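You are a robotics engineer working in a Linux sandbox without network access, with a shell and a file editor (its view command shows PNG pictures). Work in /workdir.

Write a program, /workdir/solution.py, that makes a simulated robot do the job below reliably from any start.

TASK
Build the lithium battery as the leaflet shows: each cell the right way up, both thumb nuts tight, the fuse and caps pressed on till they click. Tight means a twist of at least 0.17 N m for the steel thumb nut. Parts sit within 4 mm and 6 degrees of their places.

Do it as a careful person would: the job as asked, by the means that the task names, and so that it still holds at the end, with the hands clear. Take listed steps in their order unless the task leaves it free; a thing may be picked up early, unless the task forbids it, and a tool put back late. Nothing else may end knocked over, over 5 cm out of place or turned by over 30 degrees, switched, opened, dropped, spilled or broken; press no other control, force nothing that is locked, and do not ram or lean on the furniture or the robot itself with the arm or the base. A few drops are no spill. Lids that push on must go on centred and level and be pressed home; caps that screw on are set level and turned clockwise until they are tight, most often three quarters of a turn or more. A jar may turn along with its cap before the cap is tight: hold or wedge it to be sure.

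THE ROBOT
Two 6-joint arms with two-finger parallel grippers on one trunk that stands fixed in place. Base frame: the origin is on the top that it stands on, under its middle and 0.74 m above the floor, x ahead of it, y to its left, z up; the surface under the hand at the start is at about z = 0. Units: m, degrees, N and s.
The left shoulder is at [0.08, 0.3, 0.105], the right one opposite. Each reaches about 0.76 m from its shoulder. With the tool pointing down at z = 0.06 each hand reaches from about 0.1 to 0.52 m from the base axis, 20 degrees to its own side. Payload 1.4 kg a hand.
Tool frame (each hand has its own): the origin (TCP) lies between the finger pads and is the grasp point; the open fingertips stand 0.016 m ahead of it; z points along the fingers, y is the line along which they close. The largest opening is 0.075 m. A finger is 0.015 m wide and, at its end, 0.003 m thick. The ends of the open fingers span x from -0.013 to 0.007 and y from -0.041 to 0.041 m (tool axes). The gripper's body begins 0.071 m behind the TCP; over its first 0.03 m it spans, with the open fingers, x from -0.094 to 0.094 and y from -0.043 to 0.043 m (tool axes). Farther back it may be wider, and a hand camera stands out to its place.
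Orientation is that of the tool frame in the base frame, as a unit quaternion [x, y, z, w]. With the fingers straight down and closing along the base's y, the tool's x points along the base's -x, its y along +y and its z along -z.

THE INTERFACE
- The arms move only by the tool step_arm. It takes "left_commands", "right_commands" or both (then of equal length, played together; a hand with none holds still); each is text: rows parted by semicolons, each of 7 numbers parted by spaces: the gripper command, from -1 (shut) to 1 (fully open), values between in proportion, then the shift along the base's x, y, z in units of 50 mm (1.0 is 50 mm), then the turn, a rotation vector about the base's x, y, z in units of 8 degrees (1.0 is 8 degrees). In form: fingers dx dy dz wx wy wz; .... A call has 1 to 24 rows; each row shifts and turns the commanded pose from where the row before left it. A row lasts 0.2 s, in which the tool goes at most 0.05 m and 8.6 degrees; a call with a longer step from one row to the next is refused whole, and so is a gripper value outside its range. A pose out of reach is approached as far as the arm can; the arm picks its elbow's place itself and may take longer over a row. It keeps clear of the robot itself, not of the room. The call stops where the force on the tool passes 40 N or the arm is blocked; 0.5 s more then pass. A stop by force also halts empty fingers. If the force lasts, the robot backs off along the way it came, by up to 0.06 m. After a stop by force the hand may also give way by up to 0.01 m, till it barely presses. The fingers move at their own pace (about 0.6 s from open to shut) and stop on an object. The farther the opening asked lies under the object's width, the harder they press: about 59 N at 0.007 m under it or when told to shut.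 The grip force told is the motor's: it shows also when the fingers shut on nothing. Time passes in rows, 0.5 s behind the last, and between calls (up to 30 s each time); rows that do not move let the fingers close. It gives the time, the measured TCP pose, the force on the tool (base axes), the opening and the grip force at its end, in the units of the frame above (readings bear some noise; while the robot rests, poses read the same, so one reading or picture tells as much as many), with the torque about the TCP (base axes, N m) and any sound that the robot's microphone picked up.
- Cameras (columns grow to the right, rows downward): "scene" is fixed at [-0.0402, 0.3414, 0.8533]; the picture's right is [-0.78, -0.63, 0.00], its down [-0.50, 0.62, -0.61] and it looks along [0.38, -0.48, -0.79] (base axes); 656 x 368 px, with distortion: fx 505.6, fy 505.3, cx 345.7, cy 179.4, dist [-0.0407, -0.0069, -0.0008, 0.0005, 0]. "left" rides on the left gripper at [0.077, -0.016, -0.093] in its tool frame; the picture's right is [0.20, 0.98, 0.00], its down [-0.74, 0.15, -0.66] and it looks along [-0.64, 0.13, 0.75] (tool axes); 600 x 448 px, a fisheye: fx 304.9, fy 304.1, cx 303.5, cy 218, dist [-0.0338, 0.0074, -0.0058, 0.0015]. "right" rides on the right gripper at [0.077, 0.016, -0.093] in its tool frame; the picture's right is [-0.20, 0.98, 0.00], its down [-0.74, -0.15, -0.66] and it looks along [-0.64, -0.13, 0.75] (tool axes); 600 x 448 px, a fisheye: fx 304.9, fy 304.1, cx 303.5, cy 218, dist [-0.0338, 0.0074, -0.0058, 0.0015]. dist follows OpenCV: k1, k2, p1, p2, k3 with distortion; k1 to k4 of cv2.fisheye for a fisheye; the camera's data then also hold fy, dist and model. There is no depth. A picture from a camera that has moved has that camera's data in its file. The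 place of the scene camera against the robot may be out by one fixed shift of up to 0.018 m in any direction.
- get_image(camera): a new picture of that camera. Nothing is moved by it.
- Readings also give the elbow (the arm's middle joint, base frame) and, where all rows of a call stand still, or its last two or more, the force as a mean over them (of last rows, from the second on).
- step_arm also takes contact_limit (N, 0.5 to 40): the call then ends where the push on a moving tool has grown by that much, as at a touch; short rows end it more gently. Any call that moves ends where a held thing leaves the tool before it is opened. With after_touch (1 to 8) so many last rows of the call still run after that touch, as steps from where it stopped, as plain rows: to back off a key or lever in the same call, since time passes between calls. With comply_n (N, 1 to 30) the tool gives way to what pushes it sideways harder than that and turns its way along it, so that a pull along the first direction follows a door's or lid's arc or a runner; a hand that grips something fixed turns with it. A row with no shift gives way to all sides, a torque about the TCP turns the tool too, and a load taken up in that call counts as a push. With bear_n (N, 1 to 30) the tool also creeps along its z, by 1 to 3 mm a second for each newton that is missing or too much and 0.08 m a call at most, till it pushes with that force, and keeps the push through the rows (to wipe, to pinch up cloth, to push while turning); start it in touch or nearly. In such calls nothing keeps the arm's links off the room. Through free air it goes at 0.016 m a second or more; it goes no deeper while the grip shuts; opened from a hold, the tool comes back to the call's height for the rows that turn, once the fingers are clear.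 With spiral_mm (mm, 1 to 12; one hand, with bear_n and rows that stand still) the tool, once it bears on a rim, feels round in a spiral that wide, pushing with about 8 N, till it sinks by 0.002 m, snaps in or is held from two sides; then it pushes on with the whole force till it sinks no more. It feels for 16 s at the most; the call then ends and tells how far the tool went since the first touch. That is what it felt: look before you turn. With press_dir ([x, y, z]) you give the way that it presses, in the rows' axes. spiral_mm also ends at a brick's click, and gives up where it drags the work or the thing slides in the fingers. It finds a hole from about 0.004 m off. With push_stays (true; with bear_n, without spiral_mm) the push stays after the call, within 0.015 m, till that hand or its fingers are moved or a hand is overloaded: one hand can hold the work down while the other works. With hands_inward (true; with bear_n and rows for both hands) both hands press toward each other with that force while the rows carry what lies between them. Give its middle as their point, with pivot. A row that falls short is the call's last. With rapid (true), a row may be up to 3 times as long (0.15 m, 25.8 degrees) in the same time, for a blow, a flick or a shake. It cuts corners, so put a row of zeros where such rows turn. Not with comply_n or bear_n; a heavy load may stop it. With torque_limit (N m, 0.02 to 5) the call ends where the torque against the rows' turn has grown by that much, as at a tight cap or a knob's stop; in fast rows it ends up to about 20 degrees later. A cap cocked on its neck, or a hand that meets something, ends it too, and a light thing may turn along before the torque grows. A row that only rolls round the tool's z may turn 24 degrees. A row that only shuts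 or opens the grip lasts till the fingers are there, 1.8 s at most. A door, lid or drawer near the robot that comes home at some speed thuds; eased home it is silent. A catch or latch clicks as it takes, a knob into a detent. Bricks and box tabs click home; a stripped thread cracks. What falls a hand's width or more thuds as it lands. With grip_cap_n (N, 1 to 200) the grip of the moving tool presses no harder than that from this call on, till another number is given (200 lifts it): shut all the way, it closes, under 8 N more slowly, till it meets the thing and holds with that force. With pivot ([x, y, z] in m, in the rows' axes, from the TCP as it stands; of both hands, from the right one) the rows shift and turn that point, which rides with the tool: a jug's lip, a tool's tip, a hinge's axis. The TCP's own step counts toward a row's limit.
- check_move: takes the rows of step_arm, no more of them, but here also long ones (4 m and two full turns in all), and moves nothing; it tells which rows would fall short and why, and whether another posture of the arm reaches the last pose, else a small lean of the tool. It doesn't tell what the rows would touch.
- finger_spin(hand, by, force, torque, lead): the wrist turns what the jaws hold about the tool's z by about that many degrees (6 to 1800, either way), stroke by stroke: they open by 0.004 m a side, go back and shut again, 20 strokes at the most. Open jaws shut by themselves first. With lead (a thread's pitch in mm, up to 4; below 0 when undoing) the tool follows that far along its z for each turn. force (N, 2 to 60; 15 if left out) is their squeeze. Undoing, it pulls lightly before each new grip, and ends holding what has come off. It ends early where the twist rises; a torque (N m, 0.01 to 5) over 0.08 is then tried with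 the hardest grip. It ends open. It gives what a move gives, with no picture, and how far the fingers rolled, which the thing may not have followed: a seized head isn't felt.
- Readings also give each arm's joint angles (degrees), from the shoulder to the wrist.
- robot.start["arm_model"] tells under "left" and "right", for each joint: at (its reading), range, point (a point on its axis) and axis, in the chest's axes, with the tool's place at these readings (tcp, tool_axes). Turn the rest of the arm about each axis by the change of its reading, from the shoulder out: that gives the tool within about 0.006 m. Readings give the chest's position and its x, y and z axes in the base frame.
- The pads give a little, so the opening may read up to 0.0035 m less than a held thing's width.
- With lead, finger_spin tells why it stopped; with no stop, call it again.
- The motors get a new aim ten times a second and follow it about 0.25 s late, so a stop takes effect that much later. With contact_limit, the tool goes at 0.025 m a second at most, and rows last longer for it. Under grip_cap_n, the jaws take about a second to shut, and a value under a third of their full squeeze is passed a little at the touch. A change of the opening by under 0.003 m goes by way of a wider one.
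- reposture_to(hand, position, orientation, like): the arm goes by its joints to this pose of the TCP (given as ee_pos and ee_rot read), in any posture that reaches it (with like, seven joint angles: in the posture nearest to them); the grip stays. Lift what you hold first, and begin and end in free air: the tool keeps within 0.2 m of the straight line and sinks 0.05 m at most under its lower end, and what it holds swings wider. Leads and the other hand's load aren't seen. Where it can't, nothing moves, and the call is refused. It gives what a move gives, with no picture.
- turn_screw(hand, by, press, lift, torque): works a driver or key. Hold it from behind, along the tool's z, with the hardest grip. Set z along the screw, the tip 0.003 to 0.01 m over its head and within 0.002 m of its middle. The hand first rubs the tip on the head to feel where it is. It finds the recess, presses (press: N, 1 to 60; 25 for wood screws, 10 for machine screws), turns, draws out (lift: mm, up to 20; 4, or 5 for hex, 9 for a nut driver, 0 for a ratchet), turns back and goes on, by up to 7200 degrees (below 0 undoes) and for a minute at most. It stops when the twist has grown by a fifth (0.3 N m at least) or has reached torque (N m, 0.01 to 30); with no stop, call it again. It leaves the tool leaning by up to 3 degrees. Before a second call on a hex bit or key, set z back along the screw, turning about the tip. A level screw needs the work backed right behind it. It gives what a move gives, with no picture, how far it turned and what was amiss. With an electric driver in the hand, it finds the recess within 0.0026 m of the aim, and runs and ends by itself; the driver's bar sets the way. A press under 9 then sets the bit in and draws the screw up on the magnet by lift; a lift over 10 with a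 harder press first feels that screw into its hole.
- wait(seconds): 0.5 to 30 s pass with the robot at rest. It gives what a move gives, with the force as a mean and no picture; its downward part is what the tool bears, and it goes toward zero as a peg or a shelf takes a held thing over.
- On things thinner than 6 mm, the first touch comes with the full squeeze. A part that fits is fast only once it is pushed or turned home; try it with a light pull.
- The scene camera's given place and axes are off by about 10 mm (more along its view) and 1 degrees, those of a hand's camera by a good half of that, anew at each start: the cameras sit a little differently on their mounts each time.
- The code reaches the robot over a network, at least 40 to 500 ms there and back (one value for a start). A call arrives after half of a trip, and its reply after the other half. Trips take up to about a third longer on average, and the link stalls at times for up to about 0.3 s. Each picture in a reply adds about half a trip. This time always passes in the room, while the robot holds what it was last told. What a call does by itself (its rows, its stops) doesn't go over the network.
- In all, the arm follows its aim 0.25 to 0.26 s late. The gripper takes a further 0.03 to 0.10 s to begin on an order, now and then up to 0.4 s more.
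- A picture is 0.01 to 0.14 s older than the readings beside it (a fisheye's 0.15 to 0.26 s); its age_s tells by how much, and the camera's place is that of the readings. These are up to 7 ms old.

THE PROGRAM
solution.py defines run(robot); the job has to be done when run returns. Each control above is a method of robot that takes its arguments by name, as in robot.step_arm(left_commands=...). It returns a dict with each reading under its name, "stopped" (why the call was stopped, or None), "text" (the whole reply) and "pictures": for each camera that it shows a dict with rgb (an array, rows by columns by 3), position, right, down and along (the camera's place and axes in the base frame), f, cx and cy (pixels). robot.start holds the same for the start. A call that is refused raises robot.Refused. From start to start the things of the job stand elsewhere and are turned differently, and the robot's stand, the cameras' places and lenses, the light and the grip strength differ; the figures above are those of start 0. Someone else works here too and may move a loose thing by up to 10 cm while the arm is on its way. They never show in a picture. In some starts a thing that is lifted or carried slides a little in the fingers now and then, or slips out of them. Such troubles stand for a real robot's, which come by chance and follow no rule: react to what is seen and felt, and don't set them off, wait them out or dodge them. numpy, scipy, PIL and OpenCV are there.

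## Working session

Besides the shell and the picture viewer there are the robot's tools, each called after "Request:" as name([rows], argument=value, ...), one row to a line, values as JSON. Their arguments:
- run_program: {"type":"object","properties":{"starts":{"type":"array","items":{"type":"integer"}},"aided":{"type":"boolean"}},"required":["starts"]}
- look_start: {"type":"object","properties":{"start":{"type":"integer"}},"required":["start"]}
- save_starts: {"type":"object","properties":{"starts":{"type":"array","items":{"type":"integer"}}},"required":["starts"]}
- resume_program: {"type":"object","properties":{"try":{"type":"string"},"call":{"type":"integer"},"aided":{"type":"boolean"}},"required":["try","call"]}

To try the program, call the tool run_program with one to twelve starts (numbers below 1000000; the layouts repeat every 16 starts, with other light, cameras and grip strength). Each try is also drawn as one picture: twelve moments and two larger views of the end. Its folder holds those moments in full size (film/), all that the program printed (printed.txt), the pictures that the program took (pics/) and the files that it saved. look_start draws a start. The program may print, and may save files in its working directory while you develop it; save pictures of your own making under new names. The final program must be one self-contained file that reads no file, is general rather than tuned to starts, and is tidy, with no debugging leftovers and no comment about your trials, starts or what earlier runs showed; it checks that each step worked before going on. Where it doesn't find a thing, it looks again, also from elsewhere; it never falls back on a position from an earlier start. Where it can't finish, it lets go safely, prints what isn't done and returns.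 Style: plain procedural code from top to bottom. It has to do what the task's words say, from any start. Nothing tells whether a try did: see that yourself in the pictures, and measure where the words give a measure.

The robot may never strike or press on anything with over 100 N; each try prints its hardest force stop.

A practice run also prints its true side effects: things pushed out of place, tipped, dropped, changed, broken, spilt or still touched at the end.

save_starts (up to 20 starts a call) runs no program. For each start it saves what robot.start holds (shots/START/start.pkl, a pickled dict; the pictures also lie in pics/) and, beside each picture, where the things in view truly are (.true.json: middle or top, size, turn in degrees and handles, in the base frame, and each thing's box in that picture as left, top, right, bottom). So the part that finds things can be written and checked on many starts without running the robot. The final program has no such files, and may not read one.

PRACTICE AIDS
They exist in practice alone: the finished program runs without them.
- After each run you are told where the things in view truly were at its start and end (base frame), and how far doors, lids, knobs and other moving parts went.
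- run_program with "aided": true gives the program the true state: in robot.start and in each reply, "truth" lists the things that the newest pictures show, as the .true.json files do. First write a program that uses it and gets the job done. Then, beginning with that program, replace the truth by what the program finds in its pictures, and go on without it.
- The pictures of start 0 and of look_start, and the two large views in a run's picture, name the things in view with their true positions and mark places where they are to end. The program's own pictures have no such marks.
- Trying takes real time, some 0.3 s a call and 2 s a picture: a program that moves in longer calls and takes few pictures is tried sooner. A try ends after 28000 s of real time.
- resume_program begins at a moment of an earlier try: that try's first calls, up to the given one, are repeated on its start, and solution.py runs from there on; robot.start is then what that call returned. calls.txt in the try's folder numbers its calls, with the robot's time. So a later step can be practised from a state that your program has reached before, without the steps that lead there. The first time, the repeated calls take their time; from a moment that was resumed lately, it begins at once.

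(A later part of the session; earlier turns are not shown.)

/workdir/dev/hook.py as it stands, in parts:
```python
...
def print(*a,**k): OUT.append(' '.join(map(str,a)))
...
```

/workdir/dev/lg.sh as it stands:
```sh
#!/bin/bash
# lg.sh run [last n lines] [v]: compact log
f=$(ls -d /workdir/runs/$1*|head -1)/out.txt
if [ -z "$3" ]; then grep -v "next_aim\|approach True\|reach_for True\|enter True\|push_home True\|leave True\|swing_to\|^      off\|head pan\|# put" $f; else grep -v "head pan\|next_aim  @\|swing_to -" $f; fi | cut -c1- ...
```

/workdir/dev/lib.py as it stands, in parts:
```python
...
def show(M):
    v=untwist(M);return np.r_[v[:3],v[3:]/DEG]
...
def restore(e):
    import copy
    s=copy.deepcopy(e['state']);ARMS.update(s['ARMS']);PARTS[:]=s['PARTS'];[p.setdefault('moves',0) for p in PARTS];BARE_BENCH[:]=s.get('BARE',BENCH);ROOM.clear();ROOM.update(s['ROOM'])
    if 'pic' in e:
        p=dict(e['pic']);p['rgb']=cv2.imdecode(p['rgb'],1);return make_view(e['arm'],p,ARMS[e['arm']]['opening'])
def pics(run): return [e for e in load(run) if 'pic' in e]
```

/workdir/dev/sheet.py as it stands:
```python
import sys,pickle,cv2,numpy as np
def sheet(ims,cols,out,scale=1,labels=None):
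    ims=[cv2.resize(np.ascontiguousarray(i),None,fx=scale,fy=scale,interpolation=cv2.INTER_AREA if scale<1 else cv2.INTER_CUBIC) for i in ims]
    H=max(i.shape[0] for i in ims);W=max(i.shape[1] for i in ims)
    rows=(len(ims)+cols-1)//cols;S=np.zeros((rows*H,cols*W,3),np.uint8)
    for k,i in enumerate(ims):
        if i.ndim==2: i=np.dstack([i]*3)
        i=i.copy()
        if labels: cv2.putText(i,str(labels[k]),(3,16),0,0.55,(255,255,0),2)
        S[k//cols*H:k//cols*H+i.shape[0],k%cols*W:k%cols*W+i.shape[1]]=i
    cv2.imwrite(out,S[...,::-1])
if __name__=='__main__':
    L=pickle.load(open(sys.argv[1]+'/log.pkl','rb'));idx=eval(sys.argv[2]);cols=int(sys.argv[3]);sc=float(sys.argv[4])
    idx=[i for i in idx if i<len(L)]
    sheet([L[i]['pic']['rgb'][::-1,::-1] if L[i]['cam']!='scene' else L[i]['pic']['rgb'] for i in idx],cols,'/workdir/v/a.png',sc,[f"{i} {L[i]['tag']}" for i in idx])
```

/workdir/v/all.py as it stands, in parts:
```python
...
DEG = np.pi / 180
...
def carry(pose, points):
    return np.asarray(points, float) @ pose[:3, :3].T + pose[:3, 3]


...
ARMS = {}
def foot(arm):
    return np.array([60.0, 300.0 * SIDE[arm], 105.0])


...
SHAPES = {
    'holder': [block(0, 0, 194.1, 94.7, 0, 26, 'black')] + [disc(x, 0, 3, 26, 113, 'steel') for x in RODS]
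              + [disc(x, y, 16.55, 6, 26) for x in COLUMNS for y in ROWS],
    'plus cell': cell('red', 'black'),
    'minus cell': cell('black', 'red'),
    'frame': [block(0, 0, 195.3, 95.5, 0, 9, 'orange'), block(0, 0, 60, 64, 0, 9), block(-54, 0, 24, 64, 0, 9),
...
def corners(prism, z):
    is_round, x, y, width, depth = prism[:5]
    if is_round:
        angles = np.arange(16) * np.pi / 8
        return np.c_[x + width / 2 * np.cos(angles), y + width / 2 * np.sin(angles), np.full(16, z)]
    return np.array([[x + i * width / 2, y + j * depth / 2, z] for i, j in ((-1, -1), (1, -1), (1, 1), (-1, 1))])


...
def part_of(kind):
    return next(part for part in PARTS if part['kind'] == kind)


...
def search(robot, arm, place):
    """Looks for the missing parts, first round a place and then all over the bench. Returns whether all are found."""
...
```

View /workdir/v/a.png

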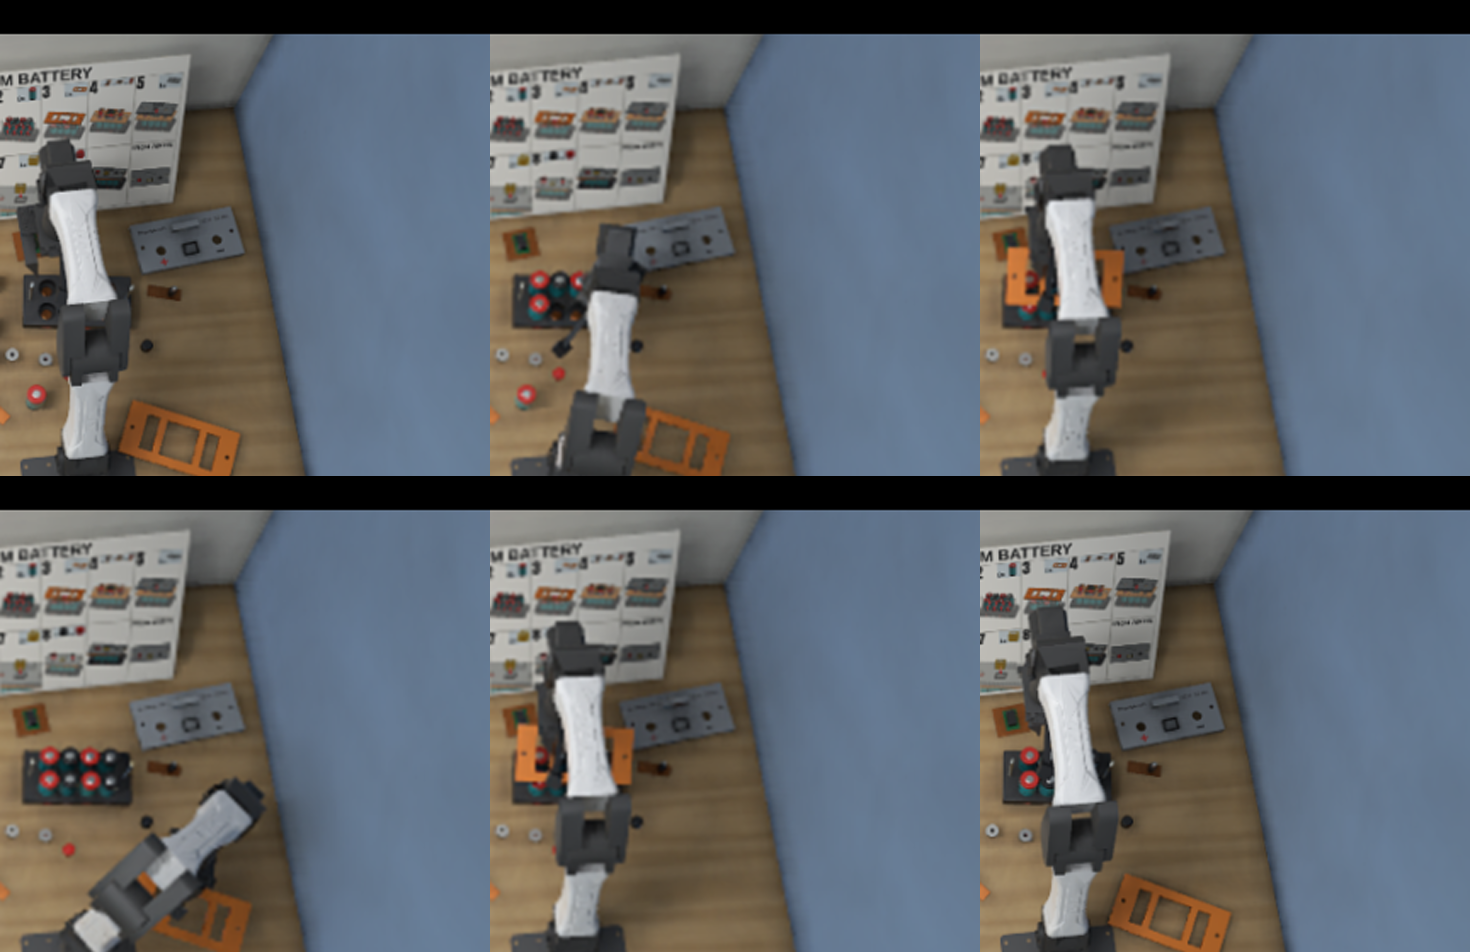

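```bash
cd /workdir; export OMP_NUM_THREADS=1; cat > /tmp/t.py <<'EOF'
exec(open('/workdir/dev/lib.py').read())
L=pics('041_start89')
for e in L:
    c=e['state']['calls']
    if c in (314,316,320,361,366,499,503):
        v=restore(e);p=part_of('frame')
        print(c,e['tag'],show(p['pose']),'J',ARMS['right']['joints']/DEG,'tool',v['tool'][:3,3],v['tool'][:3,2],v['tool'][:3,0])
        if e['tag']=='reach_for':
            C=carry(p['pose'],corners(SHAPES['frame'][0],0));print('   corners',(C-foot('right'))[:,:2].round().tolist())
EOF
python3 /tmp/t.py; sed -n '316,322p' runs/041_start89/calls.txt | cut -c1-420; ls runs/041_start89 | head
```

```text
314 reach_for [  95.51 -483.43    3.74    0.      0.   -113.16] J [-67.22 -22.7  138.29  58.79  -5.42 -40.88] tool [ 107.37 -449.43   53.31] [ 0.13 -0.06 -0.99] [-0.91  0.38 -0.14]
   corners [[30.0, -75.0], [-47.0, -254.0], [41.0, -292.0], [118.0, -112.0]]
316 reach_for [  95.73 -484.48    3.57    0.      0.   -113.23] J [-67.49 -19.87 143.29  51.47  -5.65 -40.47] tool [ 107.85 -449.85   25.1 ] [ 0.13 -0.05 -0.99] [-0.91  0.39 -0.14]
   corners [[30.0, -76.0], [-47.0, -255.0], [41.0, -293.0], [118.0, -114.0]]
320 pick [  95.71 -484.36    3.7     0.      0.   -113.3 ] J [-67.69 -21.42 114.29  82.56  -5.76 -40.81] tool [ 107.48 -450.06  155.28] [ 0.12 -0.04 -0.99] [-0.91  0.39 -0.13]
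361 reach_for [  96.1  -486.97    3.55    0.      0.   -112.93] J [-74.25 -25.17 146.13  49.72 -12.46 -46.75] tool [ 106.93 -452.4    25.27] [ 0.25 -0.1  -0.96] [-0.88  0.38 -0.27]
   corners [[30.0, -78.0], [-46.0, -258.0], [42.0, -296.0], [118.0, -116.0]]
366 pick [  96.11 -486.52    2.14    0.      0.   -112.72] J [-73.84 -25.09 113.26  82.99 -12.19 -46.67] tool [ 106.83 -450.78  167.61] [ 0.25 -0.09 -0.96] [-0.89  0.38 -0.26]
499 reach_for [  95.44 -489.48    4.23    0.      0.   -112.49] J [-62.82 -11.76 138.51  53.74   0.04 -36.94] tool [ 109.19 -456.41   26.44] [-0.  0. -1.] [-0.92  0.38  0.  ]
   corners [[29.0, -81.0], [-46.0, -261.0], [42.0, -298.0], [117.0, -118.0]]
503 pick [  95.67 -489.61    4.13    0.      0.   -112.44] J [-62.4  -15.33 111.57  84.74  -0.08 -37.1 ] tool [ 109.82 -454.94  154.15] [-0.01  0.01 -1.  ] [-0.93  0.38  0.01]
316 688.3 s get_image
317 690.4 s step_arm
318 691.8 s step_arm
319 694.6 s step_arm
320 694.6 s get_image
321 700.5 s step_arm
322 700.5 s get_image
calls.txt
film
film.png
log.pkl
out.txt
pics
printed.txt
solution.py
```

```bash
cd /workdir; grep -h "pick.*frame" runs/03[89]*/out.txt runs/041*/out.txt | cut -c1-110 | head -40; grep -A12 "begin frame" runs/039_start73/out.txt | cut -c1-120
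```

```text
  pick True frame right c1.61 tilt-8 w11.6 [-0.2 -0.   0.2 -0.2  0.5 -0. ] @302
  pick True frame right c1.35 tilt10 w11.7 [-0.6  0.1 -0.6  0.4 -0.2 -0.1] @325
  pick True frame right c1.57 tilt-16 w11.6 [-0.7 -0.  -1.1 -0.2 -0.6  0.2] @327
  pick True frame right c1.63 tilt-8 w11.6 [-1.5  0.3 -0.5  0.2 -0.3 -0.1] @355
  pick True frame right c1.49 tilt20 w11.3 [ 0.6  0.4 -0.2 -0.2  0.5 -0.1] @458
  pick True frame right c1.55 tilt-8 w11.3 [ 0.8  0.2 -0.   0.3 -0.5  0. ] @304
  pick True frame right c1.49 tilt10 w11.3 [ 0.2 -0.   0.9  0.5 -0.1  0.4] @283
  pick False frame right c1.84 tilt20 w0.0  @347
  pick True frame right c1.84 tilt20 w11.5 [ 0.3  0.  -1.3  0.1 -0.4  0.1] @359
  pick False frame right c1.51 tilt-8 w24.6  @292
  pick True frame right c1.68 tilt-24 w11.6 [ 0.3 -0.2 -0.7  0.  -1.  -0.3] @303
  pick True frame right c1.67 tilt-0 w11.2 [-0.3  0.3  1.   0.3  0.  -0. ] @313
  pick True frame right c1.67 tilt-24 w11.1 [ 0.7  0.2 -0.2 -0.  -1.2  0.1] @334
  pick False frame right c1.90 tilt10 w28.9  @286
  pick False frame right c1.90 tilt10 w28.9  @288
  pick True frame right c1.99 tilt-0 w15.4 [ 1.1  0.7  0.6 -0.   0.8  0.4] @299
  pick True frame right c1.54 tilt-8 w11.6 [  4.6   0.3   6.1   0.6 -25.5   0.4] @275
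  pick True frame right c1.53 tilt-16 w11.3 [ 0.1  0.1 -0.8  0.5  0.  -0.4] @345
  pick True frame right c1.70 tilt-8 w11.6 [ 0.1  0.3 -0.1  0.3  0.4  0.1] @287
  pick True frame right c1.51 tilt-8 w11.3 [ 0.1  0.3  0.7 -0.   0.1 -0.1] @316
  pick True frame right c1.87 tilt-8 w11.5 [ 0.3  0.1 -0.7 -0.1  0.4  0.2] @272
  pick True frame right c1.39 tilt-8 w11.6 [ 1.1  0.2 -0.3  0.5 -0.4  0.1] @334
  pick True frame right c1.77 tilt-16 w11.4 [-0.7  0.1  0.7 -0.2  0.4 -0.2] @315
  pick True frame right c1.50 tilt10 w11.6 [ 0.2  0.5 -0.4 -0.2  0.7 -0.1] @384
  pick True frame right c1.72 tilt-24 w11.5 [ 0.4  0.1 -0.   0.2 -0.4 -0.3] @313
  pick True frame right c1.34 tilt10 w11.6 [-2.9  0.1 -1.3  0.1 -0.8  0.1] @305
  pick True frame right c1.41 tilt-0 w15.2 [-0.5 -0.1 -0.6  0.2  0.4  0.1] @459
  pick True frame right c1.54 tilt-0 w11.8 [ 0.8  0.1  0.1  0.2  0.2 -0.1] @342
  pick False frame right c1.54 tilt-8 w0.0  @362
  pick True frame right c1.54 tilt-8 w11.6 [ 1.6 -0.1 -1.2 -0.2 -0.7 -0.1] @378
  pick True frame right c1.99 tilt-16 w11.4 [ 3.4 -0.4 -1.1 -2.4 -5.1  0. ] @348
  pick False frame right c1.82 tilt-0 w0.0  @305
  pick False frame right c1.82 tilt-0 w27.9  @320
  pick False frame right c1.82 tilt-0 w27.9  @335
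  pick False frame right c1.82 tilt-0 w27.9  @353
  pick False frame right c1.82 tilt-8 w27.9  @363
  pick False frame right c1.82 tilt-8 w27.9  @378
  pick False frame right c1.82 tilt-8 w27.9  @397
  pick True frame right c1.82 tilt-8 w15.2 [ 2.4  0.1  0.4 -0.1 -1.7  0.1] @419
  pick True frame right c1.82 tilt-24 w11.4 [-0.6  0.  -0.3 -0.5 -0.2  0.2] @440
# begin frame call 264 pic 98 t 822 cpu 70
  reach_for True @272
  pick True frame right c1.54 tilt-8 w11.6 [  4.6   0.3   6.1   0.6 -25.5   0.4] @275
# put frame call 275 pic 102 t 847 cpu 72
      off [  1.7 -10.3  90.1 -27.6  -2.7   0.1] F [-1.   0.3 -2.3] @277
      off [  0.6 -10.9  44.6 -17.8  -2.3   0.4] F [-0.6  1.1  0.5] @279
  approach True @279
    next_aim  @279
      off [ -0.2  -7.7  40.8 -14.   -1.8   0.1] F [-1.4 -0.4 -1.5] @282
      off [ -0.1  -6.6  39.5 -13.3  -1.6  -0.1] F [-1.   0.4 -0.5] @284
      off [ -0.2  -6.6  39.5 -13.4  -1.7  -0.1] F [ 0.9 -0.6  0.3] @286
      off [ -0.3  -6.2  38.8 -13.2  -1.5  -0.1] F [-2.2  0.6 -1.2] @288
      off [ -0.5  -6.3  38.4 -13.1  -1.6  -0.1] F [ 0.1  0.3 -1.2] @291
```

```bash
cd /workdir; echo == 83; dev/lg.sh 041_start83 1000 | grep -v height_over | tail -42; echo == 88; grep -n -B12 -A6 -m1 "hardest" runs/041_start88/out.txt | cut -c1-220; echo == 85;  dev/lg.sh 041_start85 1000 | sed -n '/begin nut/,$p' | grep -v height_over | head -40
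```

```text
== 83
  search True @104
  pick True minus cell right c0.97 tilt10 w31.0 [ 0.4  0.1 -1.  -0.1 -0.6 -0.3] @117
# begin minus cell call 132 pic 49 t 351 cpu 49
  pick True minus cell right c1.23 tilt10 w31.1 [ 0.   0.3 -1.9 -0.   0.1 -0.1] @143
# begin plus cell call 158 pic 59 t 412 cpu 58
  pick True plus cell right c1.21 tilt-0 w31.2 [ 0.5  0.1 -0.9  0.   0.3  0. ] @169
# begin plus cell call 185 pic 69 t 517 cpu 84
  pick True plus cell right c1.05 tilt-0 w31.0 [ 0.1  0.1 -0.7  0.   0.1  0. ] @196
# begin minus cell call 226 pic 86 t 641 cpu 103
  pick True red link left c0.89 tilt10 w12.7 [-0.5 -0.1  0.   0.  -0.1 -0.1] @237
  set_down True @246
  pick True fuse right c0.83 tilt-0 w16.0 [-1.6  0.5 -0.4 -0.  -0.1  0.2] @263
  set_down True @273
  pick True black cap right c0.83 tilt-0 w19.9 [-1.1  0.1 -0.7 -0.   0.  -0. ] @285
  set_down True @294
  pick True red cap left c0.83 tilt-0 w19.6 [ 1.1  0.  -0.3 -0.   0.3  0. ] @307
  set_down True @318
  pick True plus cell left c0.83 tilt-0 w30.9 [ 1.1  0.1 -0.4  0.   0.   0. ] @329
  set_down True @338
  pick True nut left c0.83 tilt-0 w22.9 [ 0.6 -0.  -0.9 -0.   0.1 -0. ] @349
  set_down True @360
  pick True nut right c1.46 tilt-32 w23.1 [-0.6  0.1  0.5 -0.  -0.3  0. ] @374
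  STOP@376 stopped in row 15 (right hand): the held thing left the tool; the commanded pose is now the measured one
  TEXT@376 heard: thud
  set_down False @376
  free_hand None @380
  search True @382
  pick True nut right c1.81 tilt-40 w22.5 [ 0.8  0.1  0.8 -0.   0.6 -0. ] @392
  set_down True @402
  pick True nut right c1.81 tilt-40 w22.5 [ 1.2  0.1  1.1 -0.   0.2 -0. ] @414
  set_down True @424
  pick True nut left c0.83 tilt-0 w22.7 [-1.   0.1 -1.9 -0.  -0.8 -0. ] @440
  set_down True @449
  pick True nut left c0.83 tilt-0 w22.6 [-4.  -0.   2.6 -0.   0.4 -0. ] @462
  set_down True @471
  pick True black link left c0.89 tilt10 w12.3 [-0.1  0.3  0.  -0.   0.2  0.1] @483
  set_down True @493
A minus cell could not be put in.
  free_hand None @494
  free_hand None @495
Not done: cells, frame, links, cover, nuts, fuse, caps
# end call 496 pic 168 t 1307 cpu 193
== 88
144-  free_hand None @306
145-  search True @308
146-  STOP@319 stopped in row 3 (right hand): the force on the tool passed its limit at 40 N (the readings are from after the stop); the commanded pose is now the measured one
147-  reach_for False @320
148-  pick False frame right c1.82 tilt-0 w27.9  @320
149-  free_hand None @321
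150-  search True @323
151-  reach_for False @335
152-  pick False frame right c1.82 tilt-0 w27.9  @335
153-  free_hand None @336
154-  STOP@337 stopped in row 17 (right hand): the arm was blocked (forearm on something outside); the commanded pose is now the measured one
155-  TEXT@337 the right forearm leant on something, up to 40 N
156:  TEXT@337 hardest press of base, trunk or arm so far: 39 N
157-  TEXT@338 hardest press of base, trunk or arm so far: 39 N
158-  TEXT@339 hardest press of base, trunk or arm so far: 39 N
159-  search True @340
160-  TEXT@341 hardest press of base, trunk or arm so far: 39 N
161-  TEXT@343 hardest press of base, trunk or arm so far: 39 N
162-  TEXT@345 hardest press of base, trunk or arm so far: 39 N
== 85
# begin nut call 725 pic 297 t 1671 cpu 161
  STOP@737 stopped in row 12 (right hand): the held thing left the tool; the commanded pose is now the measured one
  TEXT@737 heard: thud
  pick False nut right c0.83 tilt-0 w0.1  @737
  free_hand None @738
  search True @740
  pick True nut right c0.87 tilt-8 w22.7 [-4.3 -0.  -0.4  0.   0.8  0. ] @754
  gauge True [-1.   0.2 19. ] @760
# begin nut call 775 pic 313 t 1763 cpu 166
  reach_for False @780
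  pick False nut right c0.83 tilt-0 w36.3  @780
  free_hand None @781
  search True @783
  pick True nut right c0.87 tilt-8 w22.4 [-3.1 -0.2  4.2  0.   1.6  0.2] @795
  gauge True [ 3.   0.5 19.9] @801
  enter False @896
  gauge True [ 3.2  0.7 19.8] @905
  enter False @1009
  gauge True [ 3.3  0.6 19.8] @1018
  enter False @1117
  set_down True @1131
  free_hand None @1132
  search True @1134
  TEXT@1145 heard: thud
  pick False nut right c0.89 tilt10 w0.0  @1145
  STOP@1146 stopped in row 1 (right hand): the held thing left the tool; the commanded pose is now the measured one
  free_hand None @1146
  search True @1148
  pick True nut right c0.99 tilt-16 w21.8 [-4.5 -0.3  3.6  0.1 -0.4  0.1] @1162
  gauge True [ 3.9  0.6 18.1] @1169
 else set_down(robot, arm, way['end']):
       ~~~~~~^^^^^^^^^^^^^^^^^^^^^^^^^
  File "solution.py", line 2072, in put_in
    SEAT[:]=[seat];mark('put '+ARMS[arm]['held']['kind']);return _pi(robot,arm,seat)
                                                                 ~~~^^^^^^^^^^^^^^^^
  File "solution.py", line 1888, in put_in
    if all(step(robot, arm, anchor, seat) for step in (approach, enter, push_home)):
       ~~~^^^^^^^^^^^^^^^^^^^^^^^^^^^^^^^^^^^^^^^^^^^^^^^^^^^^^^^^^^^^^^^^^^^^^^^^^
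  File "solution.py", line 1888, in <genexpr>
    if all(step(robot, arm, anchor, seat) for step in (approach, enter, push_home)):
```

```bash
cd /workdir; python3 - <<'EOF'
import glob,re
tot=0
for f in sorted(glob.glob('runs/03[89]*/out.txt')+glob.glob('runs/041*/out.txt')):
    L=open(f).read().split('\n');o=[];n=0;kind=None;fast=False
    for i,l in enumerate(L):
        m=re.match(r'\s+pick (True|False) (.*?) (left|right) c.* w([\d.]+) (.*)@(\d+)',l)
        if l.startswith('# fasten'): fast=True
        if l.startswith('# begin'): fast=False
        if m:
            kind=m[2];n+=m[1]=='True'
            if m[1]=='False' and float(m[4])<3: o.append('LIFT:%s@%s%s'%(kind,m[6],'T' if any('thud' in x for x in L[i-3:i+3]) else ''))
            if m[1]=='True':
                v=[float(x) for x in m[5].strip('[] ').split()]
                if max(abs(v[0]),abs(v[2]))>2.8 or abs(v[4])>3: o.append('sl:%s'%kind)
        elif 'left the tool' in l and not fast and not any('pick False' in x for x in L[i-3:i+4]): o.append('CARRY:%s@%s%s'%(kind,re.search(r'@(\d+)',l)[1],'T' if any('thud' in x for x in L[i-3:i+3]) else ''))
        elif 'SLID' in l: o.append('sc:%s'%kind)
    print(f[5:16],n,o)
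EOF
```

```text
038_start48 22 []
038_start52 15 ['LIFT:minus cell@73']
038_start53 21 []
038_start58 18 ['LIFT:minus cell@68', 'LIFT:plus cell@272']
039_start65 12 ['LIFT:minus cell@328']
039_start66 13 ['sc:plus cell', 'LIFT:red link@385', 'sc:black link', 'sc:black link']
039_start67 5 ['LIFT:plus cell@204']
039_start68 22 ['sc:minus cell', 'sc:frame', 'LIFT:frame@347', 'sc:black link', 'LIFT:cover@564', 'sc:black cap']
039_start69 17 ['sc:wide link', 'sc:black link']
039_start70 22 ['sc:nut', 'sc:fuse', 'sc:fuse']
039_start71 4 ['CARRY:minus cell@134T']
039_start72 10 ['sc:frame', 'sc:wide link']
039_start73 9 ['sl:frame', 'sc:frame', 'sc:frame']
039_start75 20 ['sl:black cap']
039_start76 19 ['sc:minus cell', 'sc:frame', 'sc:cover']
039_start77 12 ['sc:plus cell', 'sc:minus cell', 'sl:minus cell']
041_start78 15 []
041_start79 16 ['LIFT:minus cell@44', 'CARRY:plus cell@165T', 'LIFT:red link@397T', 'CARRY:nut@578T']
041_start80 19 ['sl:minus cell', 'sc:red link', 'sc:red link', 'sl:nut']
041_start81 20 []
041_start82 20 ['sc:wide link', 'sl:cover']
041_start83 19 ['sc:plus cell', 'CARRY:minus cell@98T', 'CARRY:nut@376T', 'sl:nut']
041_start84 19 ['sl:plus cell', 'sl:frame', 'sc:black link', 'sl:nut', 'sl:black cap']
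041_start85 17 ['sl:plus cell', 'sc:plus cell', 'sc:minus cell', 'sl:minus cell', 'sl:plus cell', 'sc:cover', 'LIFT:nut@737T', 'sl:nut', 'sl:nut', 'LIFT:nut@1145T', 'sl:nut']
041_start86 21 ['LIFT:minus cell@209', 'sc:minus cell', 'LIFT:frame@362', 'sc:black link']
041_start87 19 ['LIFT:plus cell@74', 'sl:plus cell', 'sl:minus cell', 'sl:plus cell', 'sl:frame', 'sc:red link']
041_start88 21 ['sl:minus cell', 'LIFT:frame@305', 'sc:red link', 'sl:fuse']
041_start89 14 ['sl:plus cell', 'sl:frame', 'sc:frame', 'sl:frame', 'sc:frame', 'sl:frame', 'sc:frame', 'sl:frame', 'sc:frame', 'sc:frame', 'sl:frame', 'CARRY:frame@527']
```

```bash
cd /workdir; export OMP_NUM_THREADS=1; dev/lg.sh 041_start85 1000 v | sed -n '/gauge True \[-1/,$p' | head -64 | cut -c1-100; CROP=200,420,90,300 R=041 python3 dev/multi.py 4 0.55 85:765,793,795,800,804,808,810,812,818,826,834,850
```

```text
  gauge True [-1.   0.2 19. ] @760
      off [-3.4  2.5 16.3  0.3  0.5 -0.4] F [-1.8  0.5 -1.4] @762
  approach True @762
      off [-2.4 -0.4  8.6 -0.2 -0.6  0.1] F [ 0.1  0.7 -0.5] @765
      off [-0.8  0.2  8.9  0.2 -0.3 -0.2] F [-0.3 -0.3 -0.6] @767
      off [ 0.4  1.3  0.3 -0.5 -0.4 -0.1] F [-1.7 -0.8 -0.8] @769
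    height_over 0.4 [ 0.4  1.3  0.3 -0.5 -0.4 -0.1] @769
  enter True @769
      off [ 0.3  1.4  0.2  0.3 -0.6 -0.1] F [-0.6 -1.3  5. ] @771
    height_over 0.3 [ 0.3  1.4  0.2  0.3 -0.6 -0.1] @771
  push_home True @771
  leave True @775
# begin nut call 775 pic 313 t 1763 cpu 166
  reach_for False @780
  pick False nut right c0.83 tilt-0 w36.3  @780
  free_hand None @781
  search True @783
  reach_for True @792
  pick True nut right c0.87 tilt-8 w22.4 [-3.1 -0.2  4.2  0.   1.6  0.2] @795
# put nut call 795 pic 320 t 1792 cpu 168
      off [ 0.6  2.  42.1 -0.1  0.2 -0.1] F [-0.5 -1.2 -1.1] @797
  gauge True [ 3.   0.5 19.9] @801
      off [-2.3  0.1 14.5 -0.2 -0.1 -0. ] F [-1.  -1.  -1.5] @803
  approach True @803
      off [-0.8  0.1  9.2 -0.1 -0.2 -0.2] F [2.  0.  0.5] @806
      off [-0.6 -1.6  7.  -0.5 -0.4  0.2] F [0.2 0.  2.7] @808
    height_over 7.1 [-0.6 -1.6  7.  -0.5 -0.4  0.2] @808
    next_aim [-1.5  1. ] @808
      off [-3.1 -0.2  7.4  0.  -0.3  0. ] F [-1.9 -1.2 -1.6] @810
      off [-4.1  0.8  7.2  0.1 -0.1 -0.4] F [ 0.8  1.4 -0.2] @812
      off [-4.2  1.   7.2  0.1  0.2 -0.1] F [ 0.4 -0.2  0. ] @814
      off [-2.4  1.9  7.7  0.2 -0.   0. ] F [0.8 0.3 0.2] @816
      off [-1.8  0.2  6.9 -1.1 -0.3 -0.1] F [0.4 0.  4.7] @818
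    height_over 7.1 [-1.8  0.2  6.9 -1.1 -0.3 -0.1] @818
    next_aim [ 1.5 -1. ] @818
      off [-0.2 -0.5  9.3 -0.5 -0.3 -0.2] F [ 0.7  0.1 -0.4] @820
      off [-0.7 -0.3  8.7 -0.3  0.1  0. ] F [-1.6  0.4 -0.9] @822
      off [ 0.7 -1.5  7.1  0.   0.1  0. ] F [-0.9  0.4 -0.1] @824
      off [ 0.5 -0.8  7.1  0.2  0.1  0. ] F [0.3 0.4 0.3] @826
      off [ 0.5 -0.8  7.  -0.5 -0.2 -0.1] F [-0.5 -0.3  4. ] @828
    height_over 7.1 [ 0.5 -0.8  7.  -0.5 -0.2 -0.1] @828
    next_aim [-1. -2.] @828
      off [-0.7  0.7  8.  -0.1 -0.3 -0. ] F [-1.1 -0.6 -1.2] @830
      off [-3.  -0.9  7.4  0.1  0.  -0.3] F [-0.2  0.1 -0.2] @832
      off [-2.9 -2.8  7.6 -0.   0.1 -0.1] F [-0.5  0.1 -0.6] @834
      off [-2.5 -3.   7.7 -0.1  0.  -0.1] F [ 1.  -0.2 -0.6] @836
      off [-2.4 -2.5  6.9 -0.4 -0.1 -0. ] F [0.8 0.2 4.9] @838
    height_over 7.0 [-2.4 -2.5  6.9 -0.4 -0.1 -0. ] @838
    next_aim [1. 2.] @838
      off [-1.3  1.6  7.   0.1  0.2 -0.1] F [ 0.7 -0.2 -0.4] @840
      off [ 0.6  2.2  7.2 -0.1  0.1 -0.1] F [-1.   0.  -1.3] @842
      off [ 0.1  3.8  7.6 -0.2 -0.1  0.1] F [0.9 1.1 0.8] @844
      off [ 0.2  3.6  7.7 -0.1 -0.1  0. ] F [-1.5 -0.8 -1.3] @846
      off [-0.8  0.6  7.  -0.3 -0.2 -0.2] F [-1.2 -1.1  2.7] @848
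    height_over 7.0 [-0.8  0.6  7.  -0.3 -0.2 -0.2] @848
    next_aim [-3.  -0.5] @848
      off [-3.3 -0.6  7.4  0.  -0.3 -0.2] F [-0.8 -1.  -1. ] @850
      off [-5.3 -0.1  7.9  0.1  0.1  0. ] F [ 0.  -0.2 -1. ] @852
      off [-4.8 -0.6  8.   0.   0.  -0.3] F [ 0.4 -0.5 -0.3] @854
      off [-4.8 -1.4  7.5 -0.2  0.1 -0.1] F [ 0.9  0.7 -0.3] @856
      off [-4.7 -1.1  6.8 -0.7  0.1 -0. ] F [ 0.  -1.3  4.5] @858
    height_over 6.9 [-4.7 -1.1  6.8 -0.7  0.1 -0. ] @858
    next_aim [3.  0.5] @859
      off [ 2.1  2.7  8.8 -0.  -0.2  0.3] F [-1.4  0.2 -0.7] @861
```

View /workdir/v/a.png

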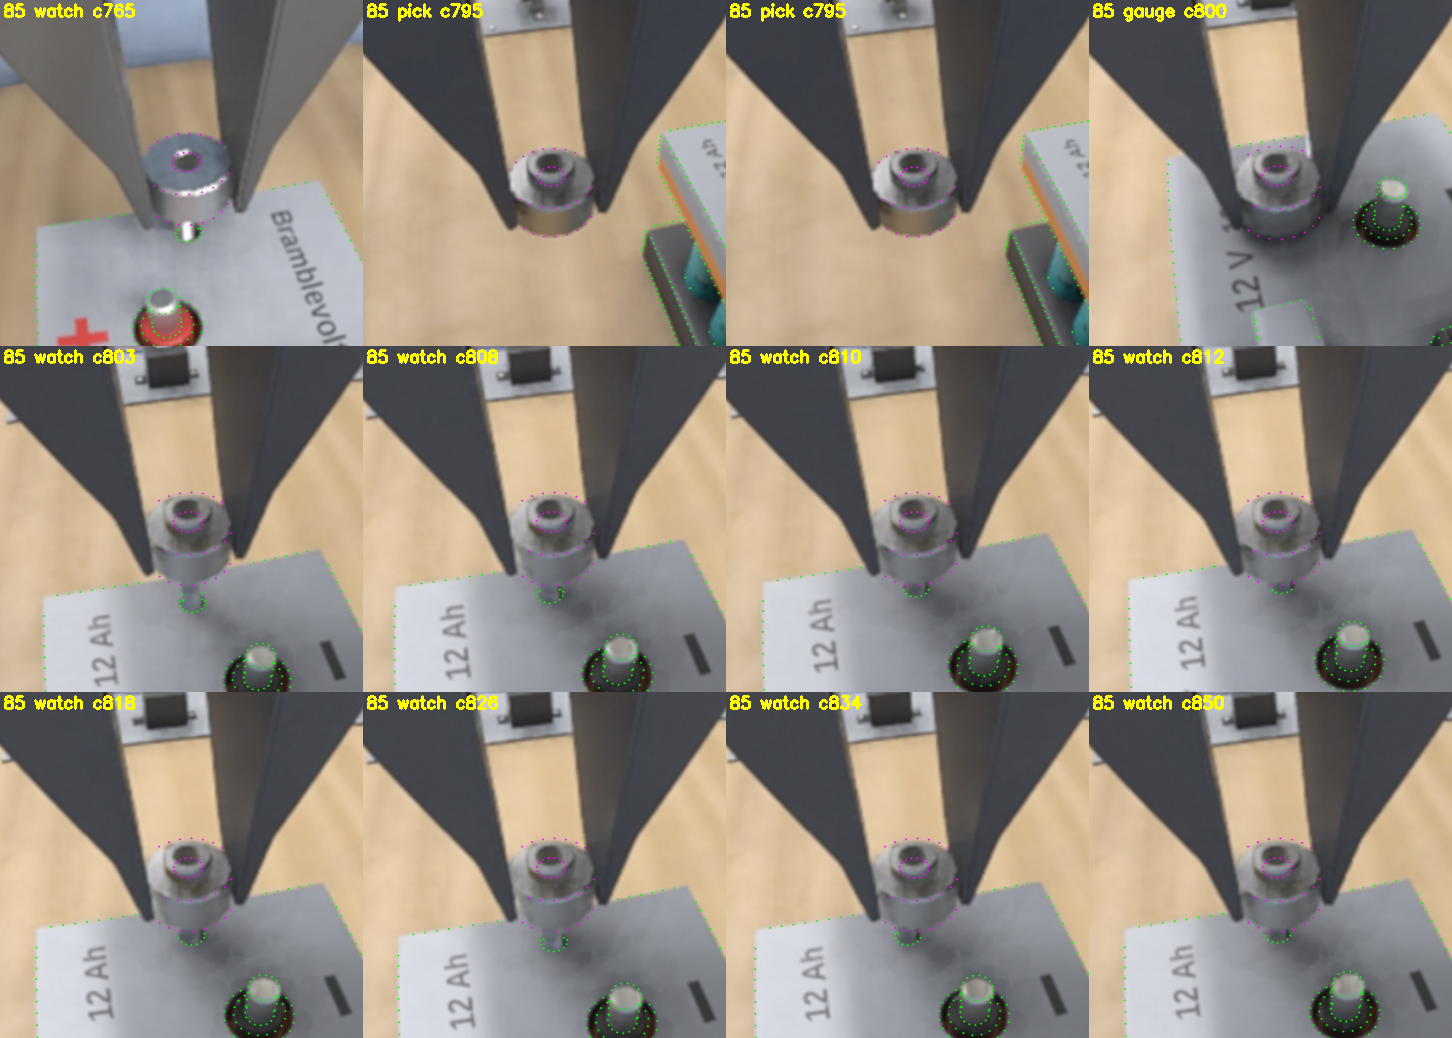

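```bash
cd /workdir; export OMP_NUM_THREADS=1; grep -v "hardest press" runs/041_start88/out.txt | sed -n '/begin frame/,/put frame/p' | cut -c1-130; R=041 python3 dev/map.py 88:300 88:320 88:337 88:362; cp v/a.png v/b.png; CROP=0,600,0,448 R=041 python3 dev/multi.py 3 0.27 88:299,301,308,318,323,332,340,350,416
```

```text
# begin frame call 294 pic 107 t 917 cpu 137
  reach_for True @303
  STOP@305 stopped in row 9 (right hand): the held thing left the tool; the commanded pose is now the measured one
  pick False frame right c1.82 tilt-0 w0.0  @305
  free_hand None @306
  search True @308
  STOP@319 stopped in row 3 (right hand): the force on the tool passed its limit at 40 N (the readings are from after the stop); t
  reach_for False @320
  pick False frame right c1.82 tilt-0 w27.9  @320
  free_hand None @321
  search True @323
  reach_for False @335
  pick False frame right c1.82 tilt-0 w27.9  @335
  free_hand None @336
  STOP@337 stopped in row 17 (right hand): the arm was blocked (forearm on something outside); the commanded pose is now the measu
  TEXT@337 the right forearm leant on something, up to 40 N
  search True @340
  TEXT@346 the right forearm leant on something, up to 10 N
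  reach_for False @353
  pick False frame right c1.82 tilt-0 w27.9  @353
  free_hand None @354
  STOP@355 stopped in row 16 (right hand): the arm was blocked (forearm on something outside); the commanded pose is now the measu
  TEXT@355 the right forearm leant on something, up to 42 N
  search True @358
  STOP@363 stopped in row 7 (right hand): the arm was blocked (forearm on something outside); the commanded pose is now the measur
  TEXT@363 the right forearm leant on something, up to 23 N
  reach_for False @363
  pick False frame right c1.82 tilt-8 w27.9  @363
  free_hand None @364
  search True @366
  reach_for False @378
  pick False frame right c1.82 tilt-8 w27.9  @378
  free_hand None @379
  STOP@380 stopped in row 20 (right hand): the arm was blocked (forearm on something outside); the commanded pose is now the measu
  TEXT@380 the right forearm leant on something, up to 40 N
  TEXT@381 the right forearm leant on something, up to 5 N
  search True @384
  reach_for False @397
  pick False frame right c1.82 tilt-8 w27.9  @397
  free_hand None @398
  STOP@399 stopped in row 20 (right hand): the arm was blocked (forearm on something outside); the commanded pose is now the measu
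  TEXT@399 the right forearm leant on something, up to 41 N
  search True @403
  STOP@413 stopped in row 3 (right hand): the arm was blocked; the commanded pose is now the measured one
  TEXT@413 the right forearm leant on something, up to 14 N
  reach_for True @416
  pick True frame right c1.82 tilt-8 w15.2 [ 2.4  0.1  0.4 -0.1 -1.7  0.1] @419
  set_down True @429
  reach_for True @437
  pick True frame right c1.82 tilt-24 w11.4 [-0.6  0.  -0.3 -0.5 -0.2  0.2] @440
# put frame call 440 pic 144 t 1406 cpu 262
```

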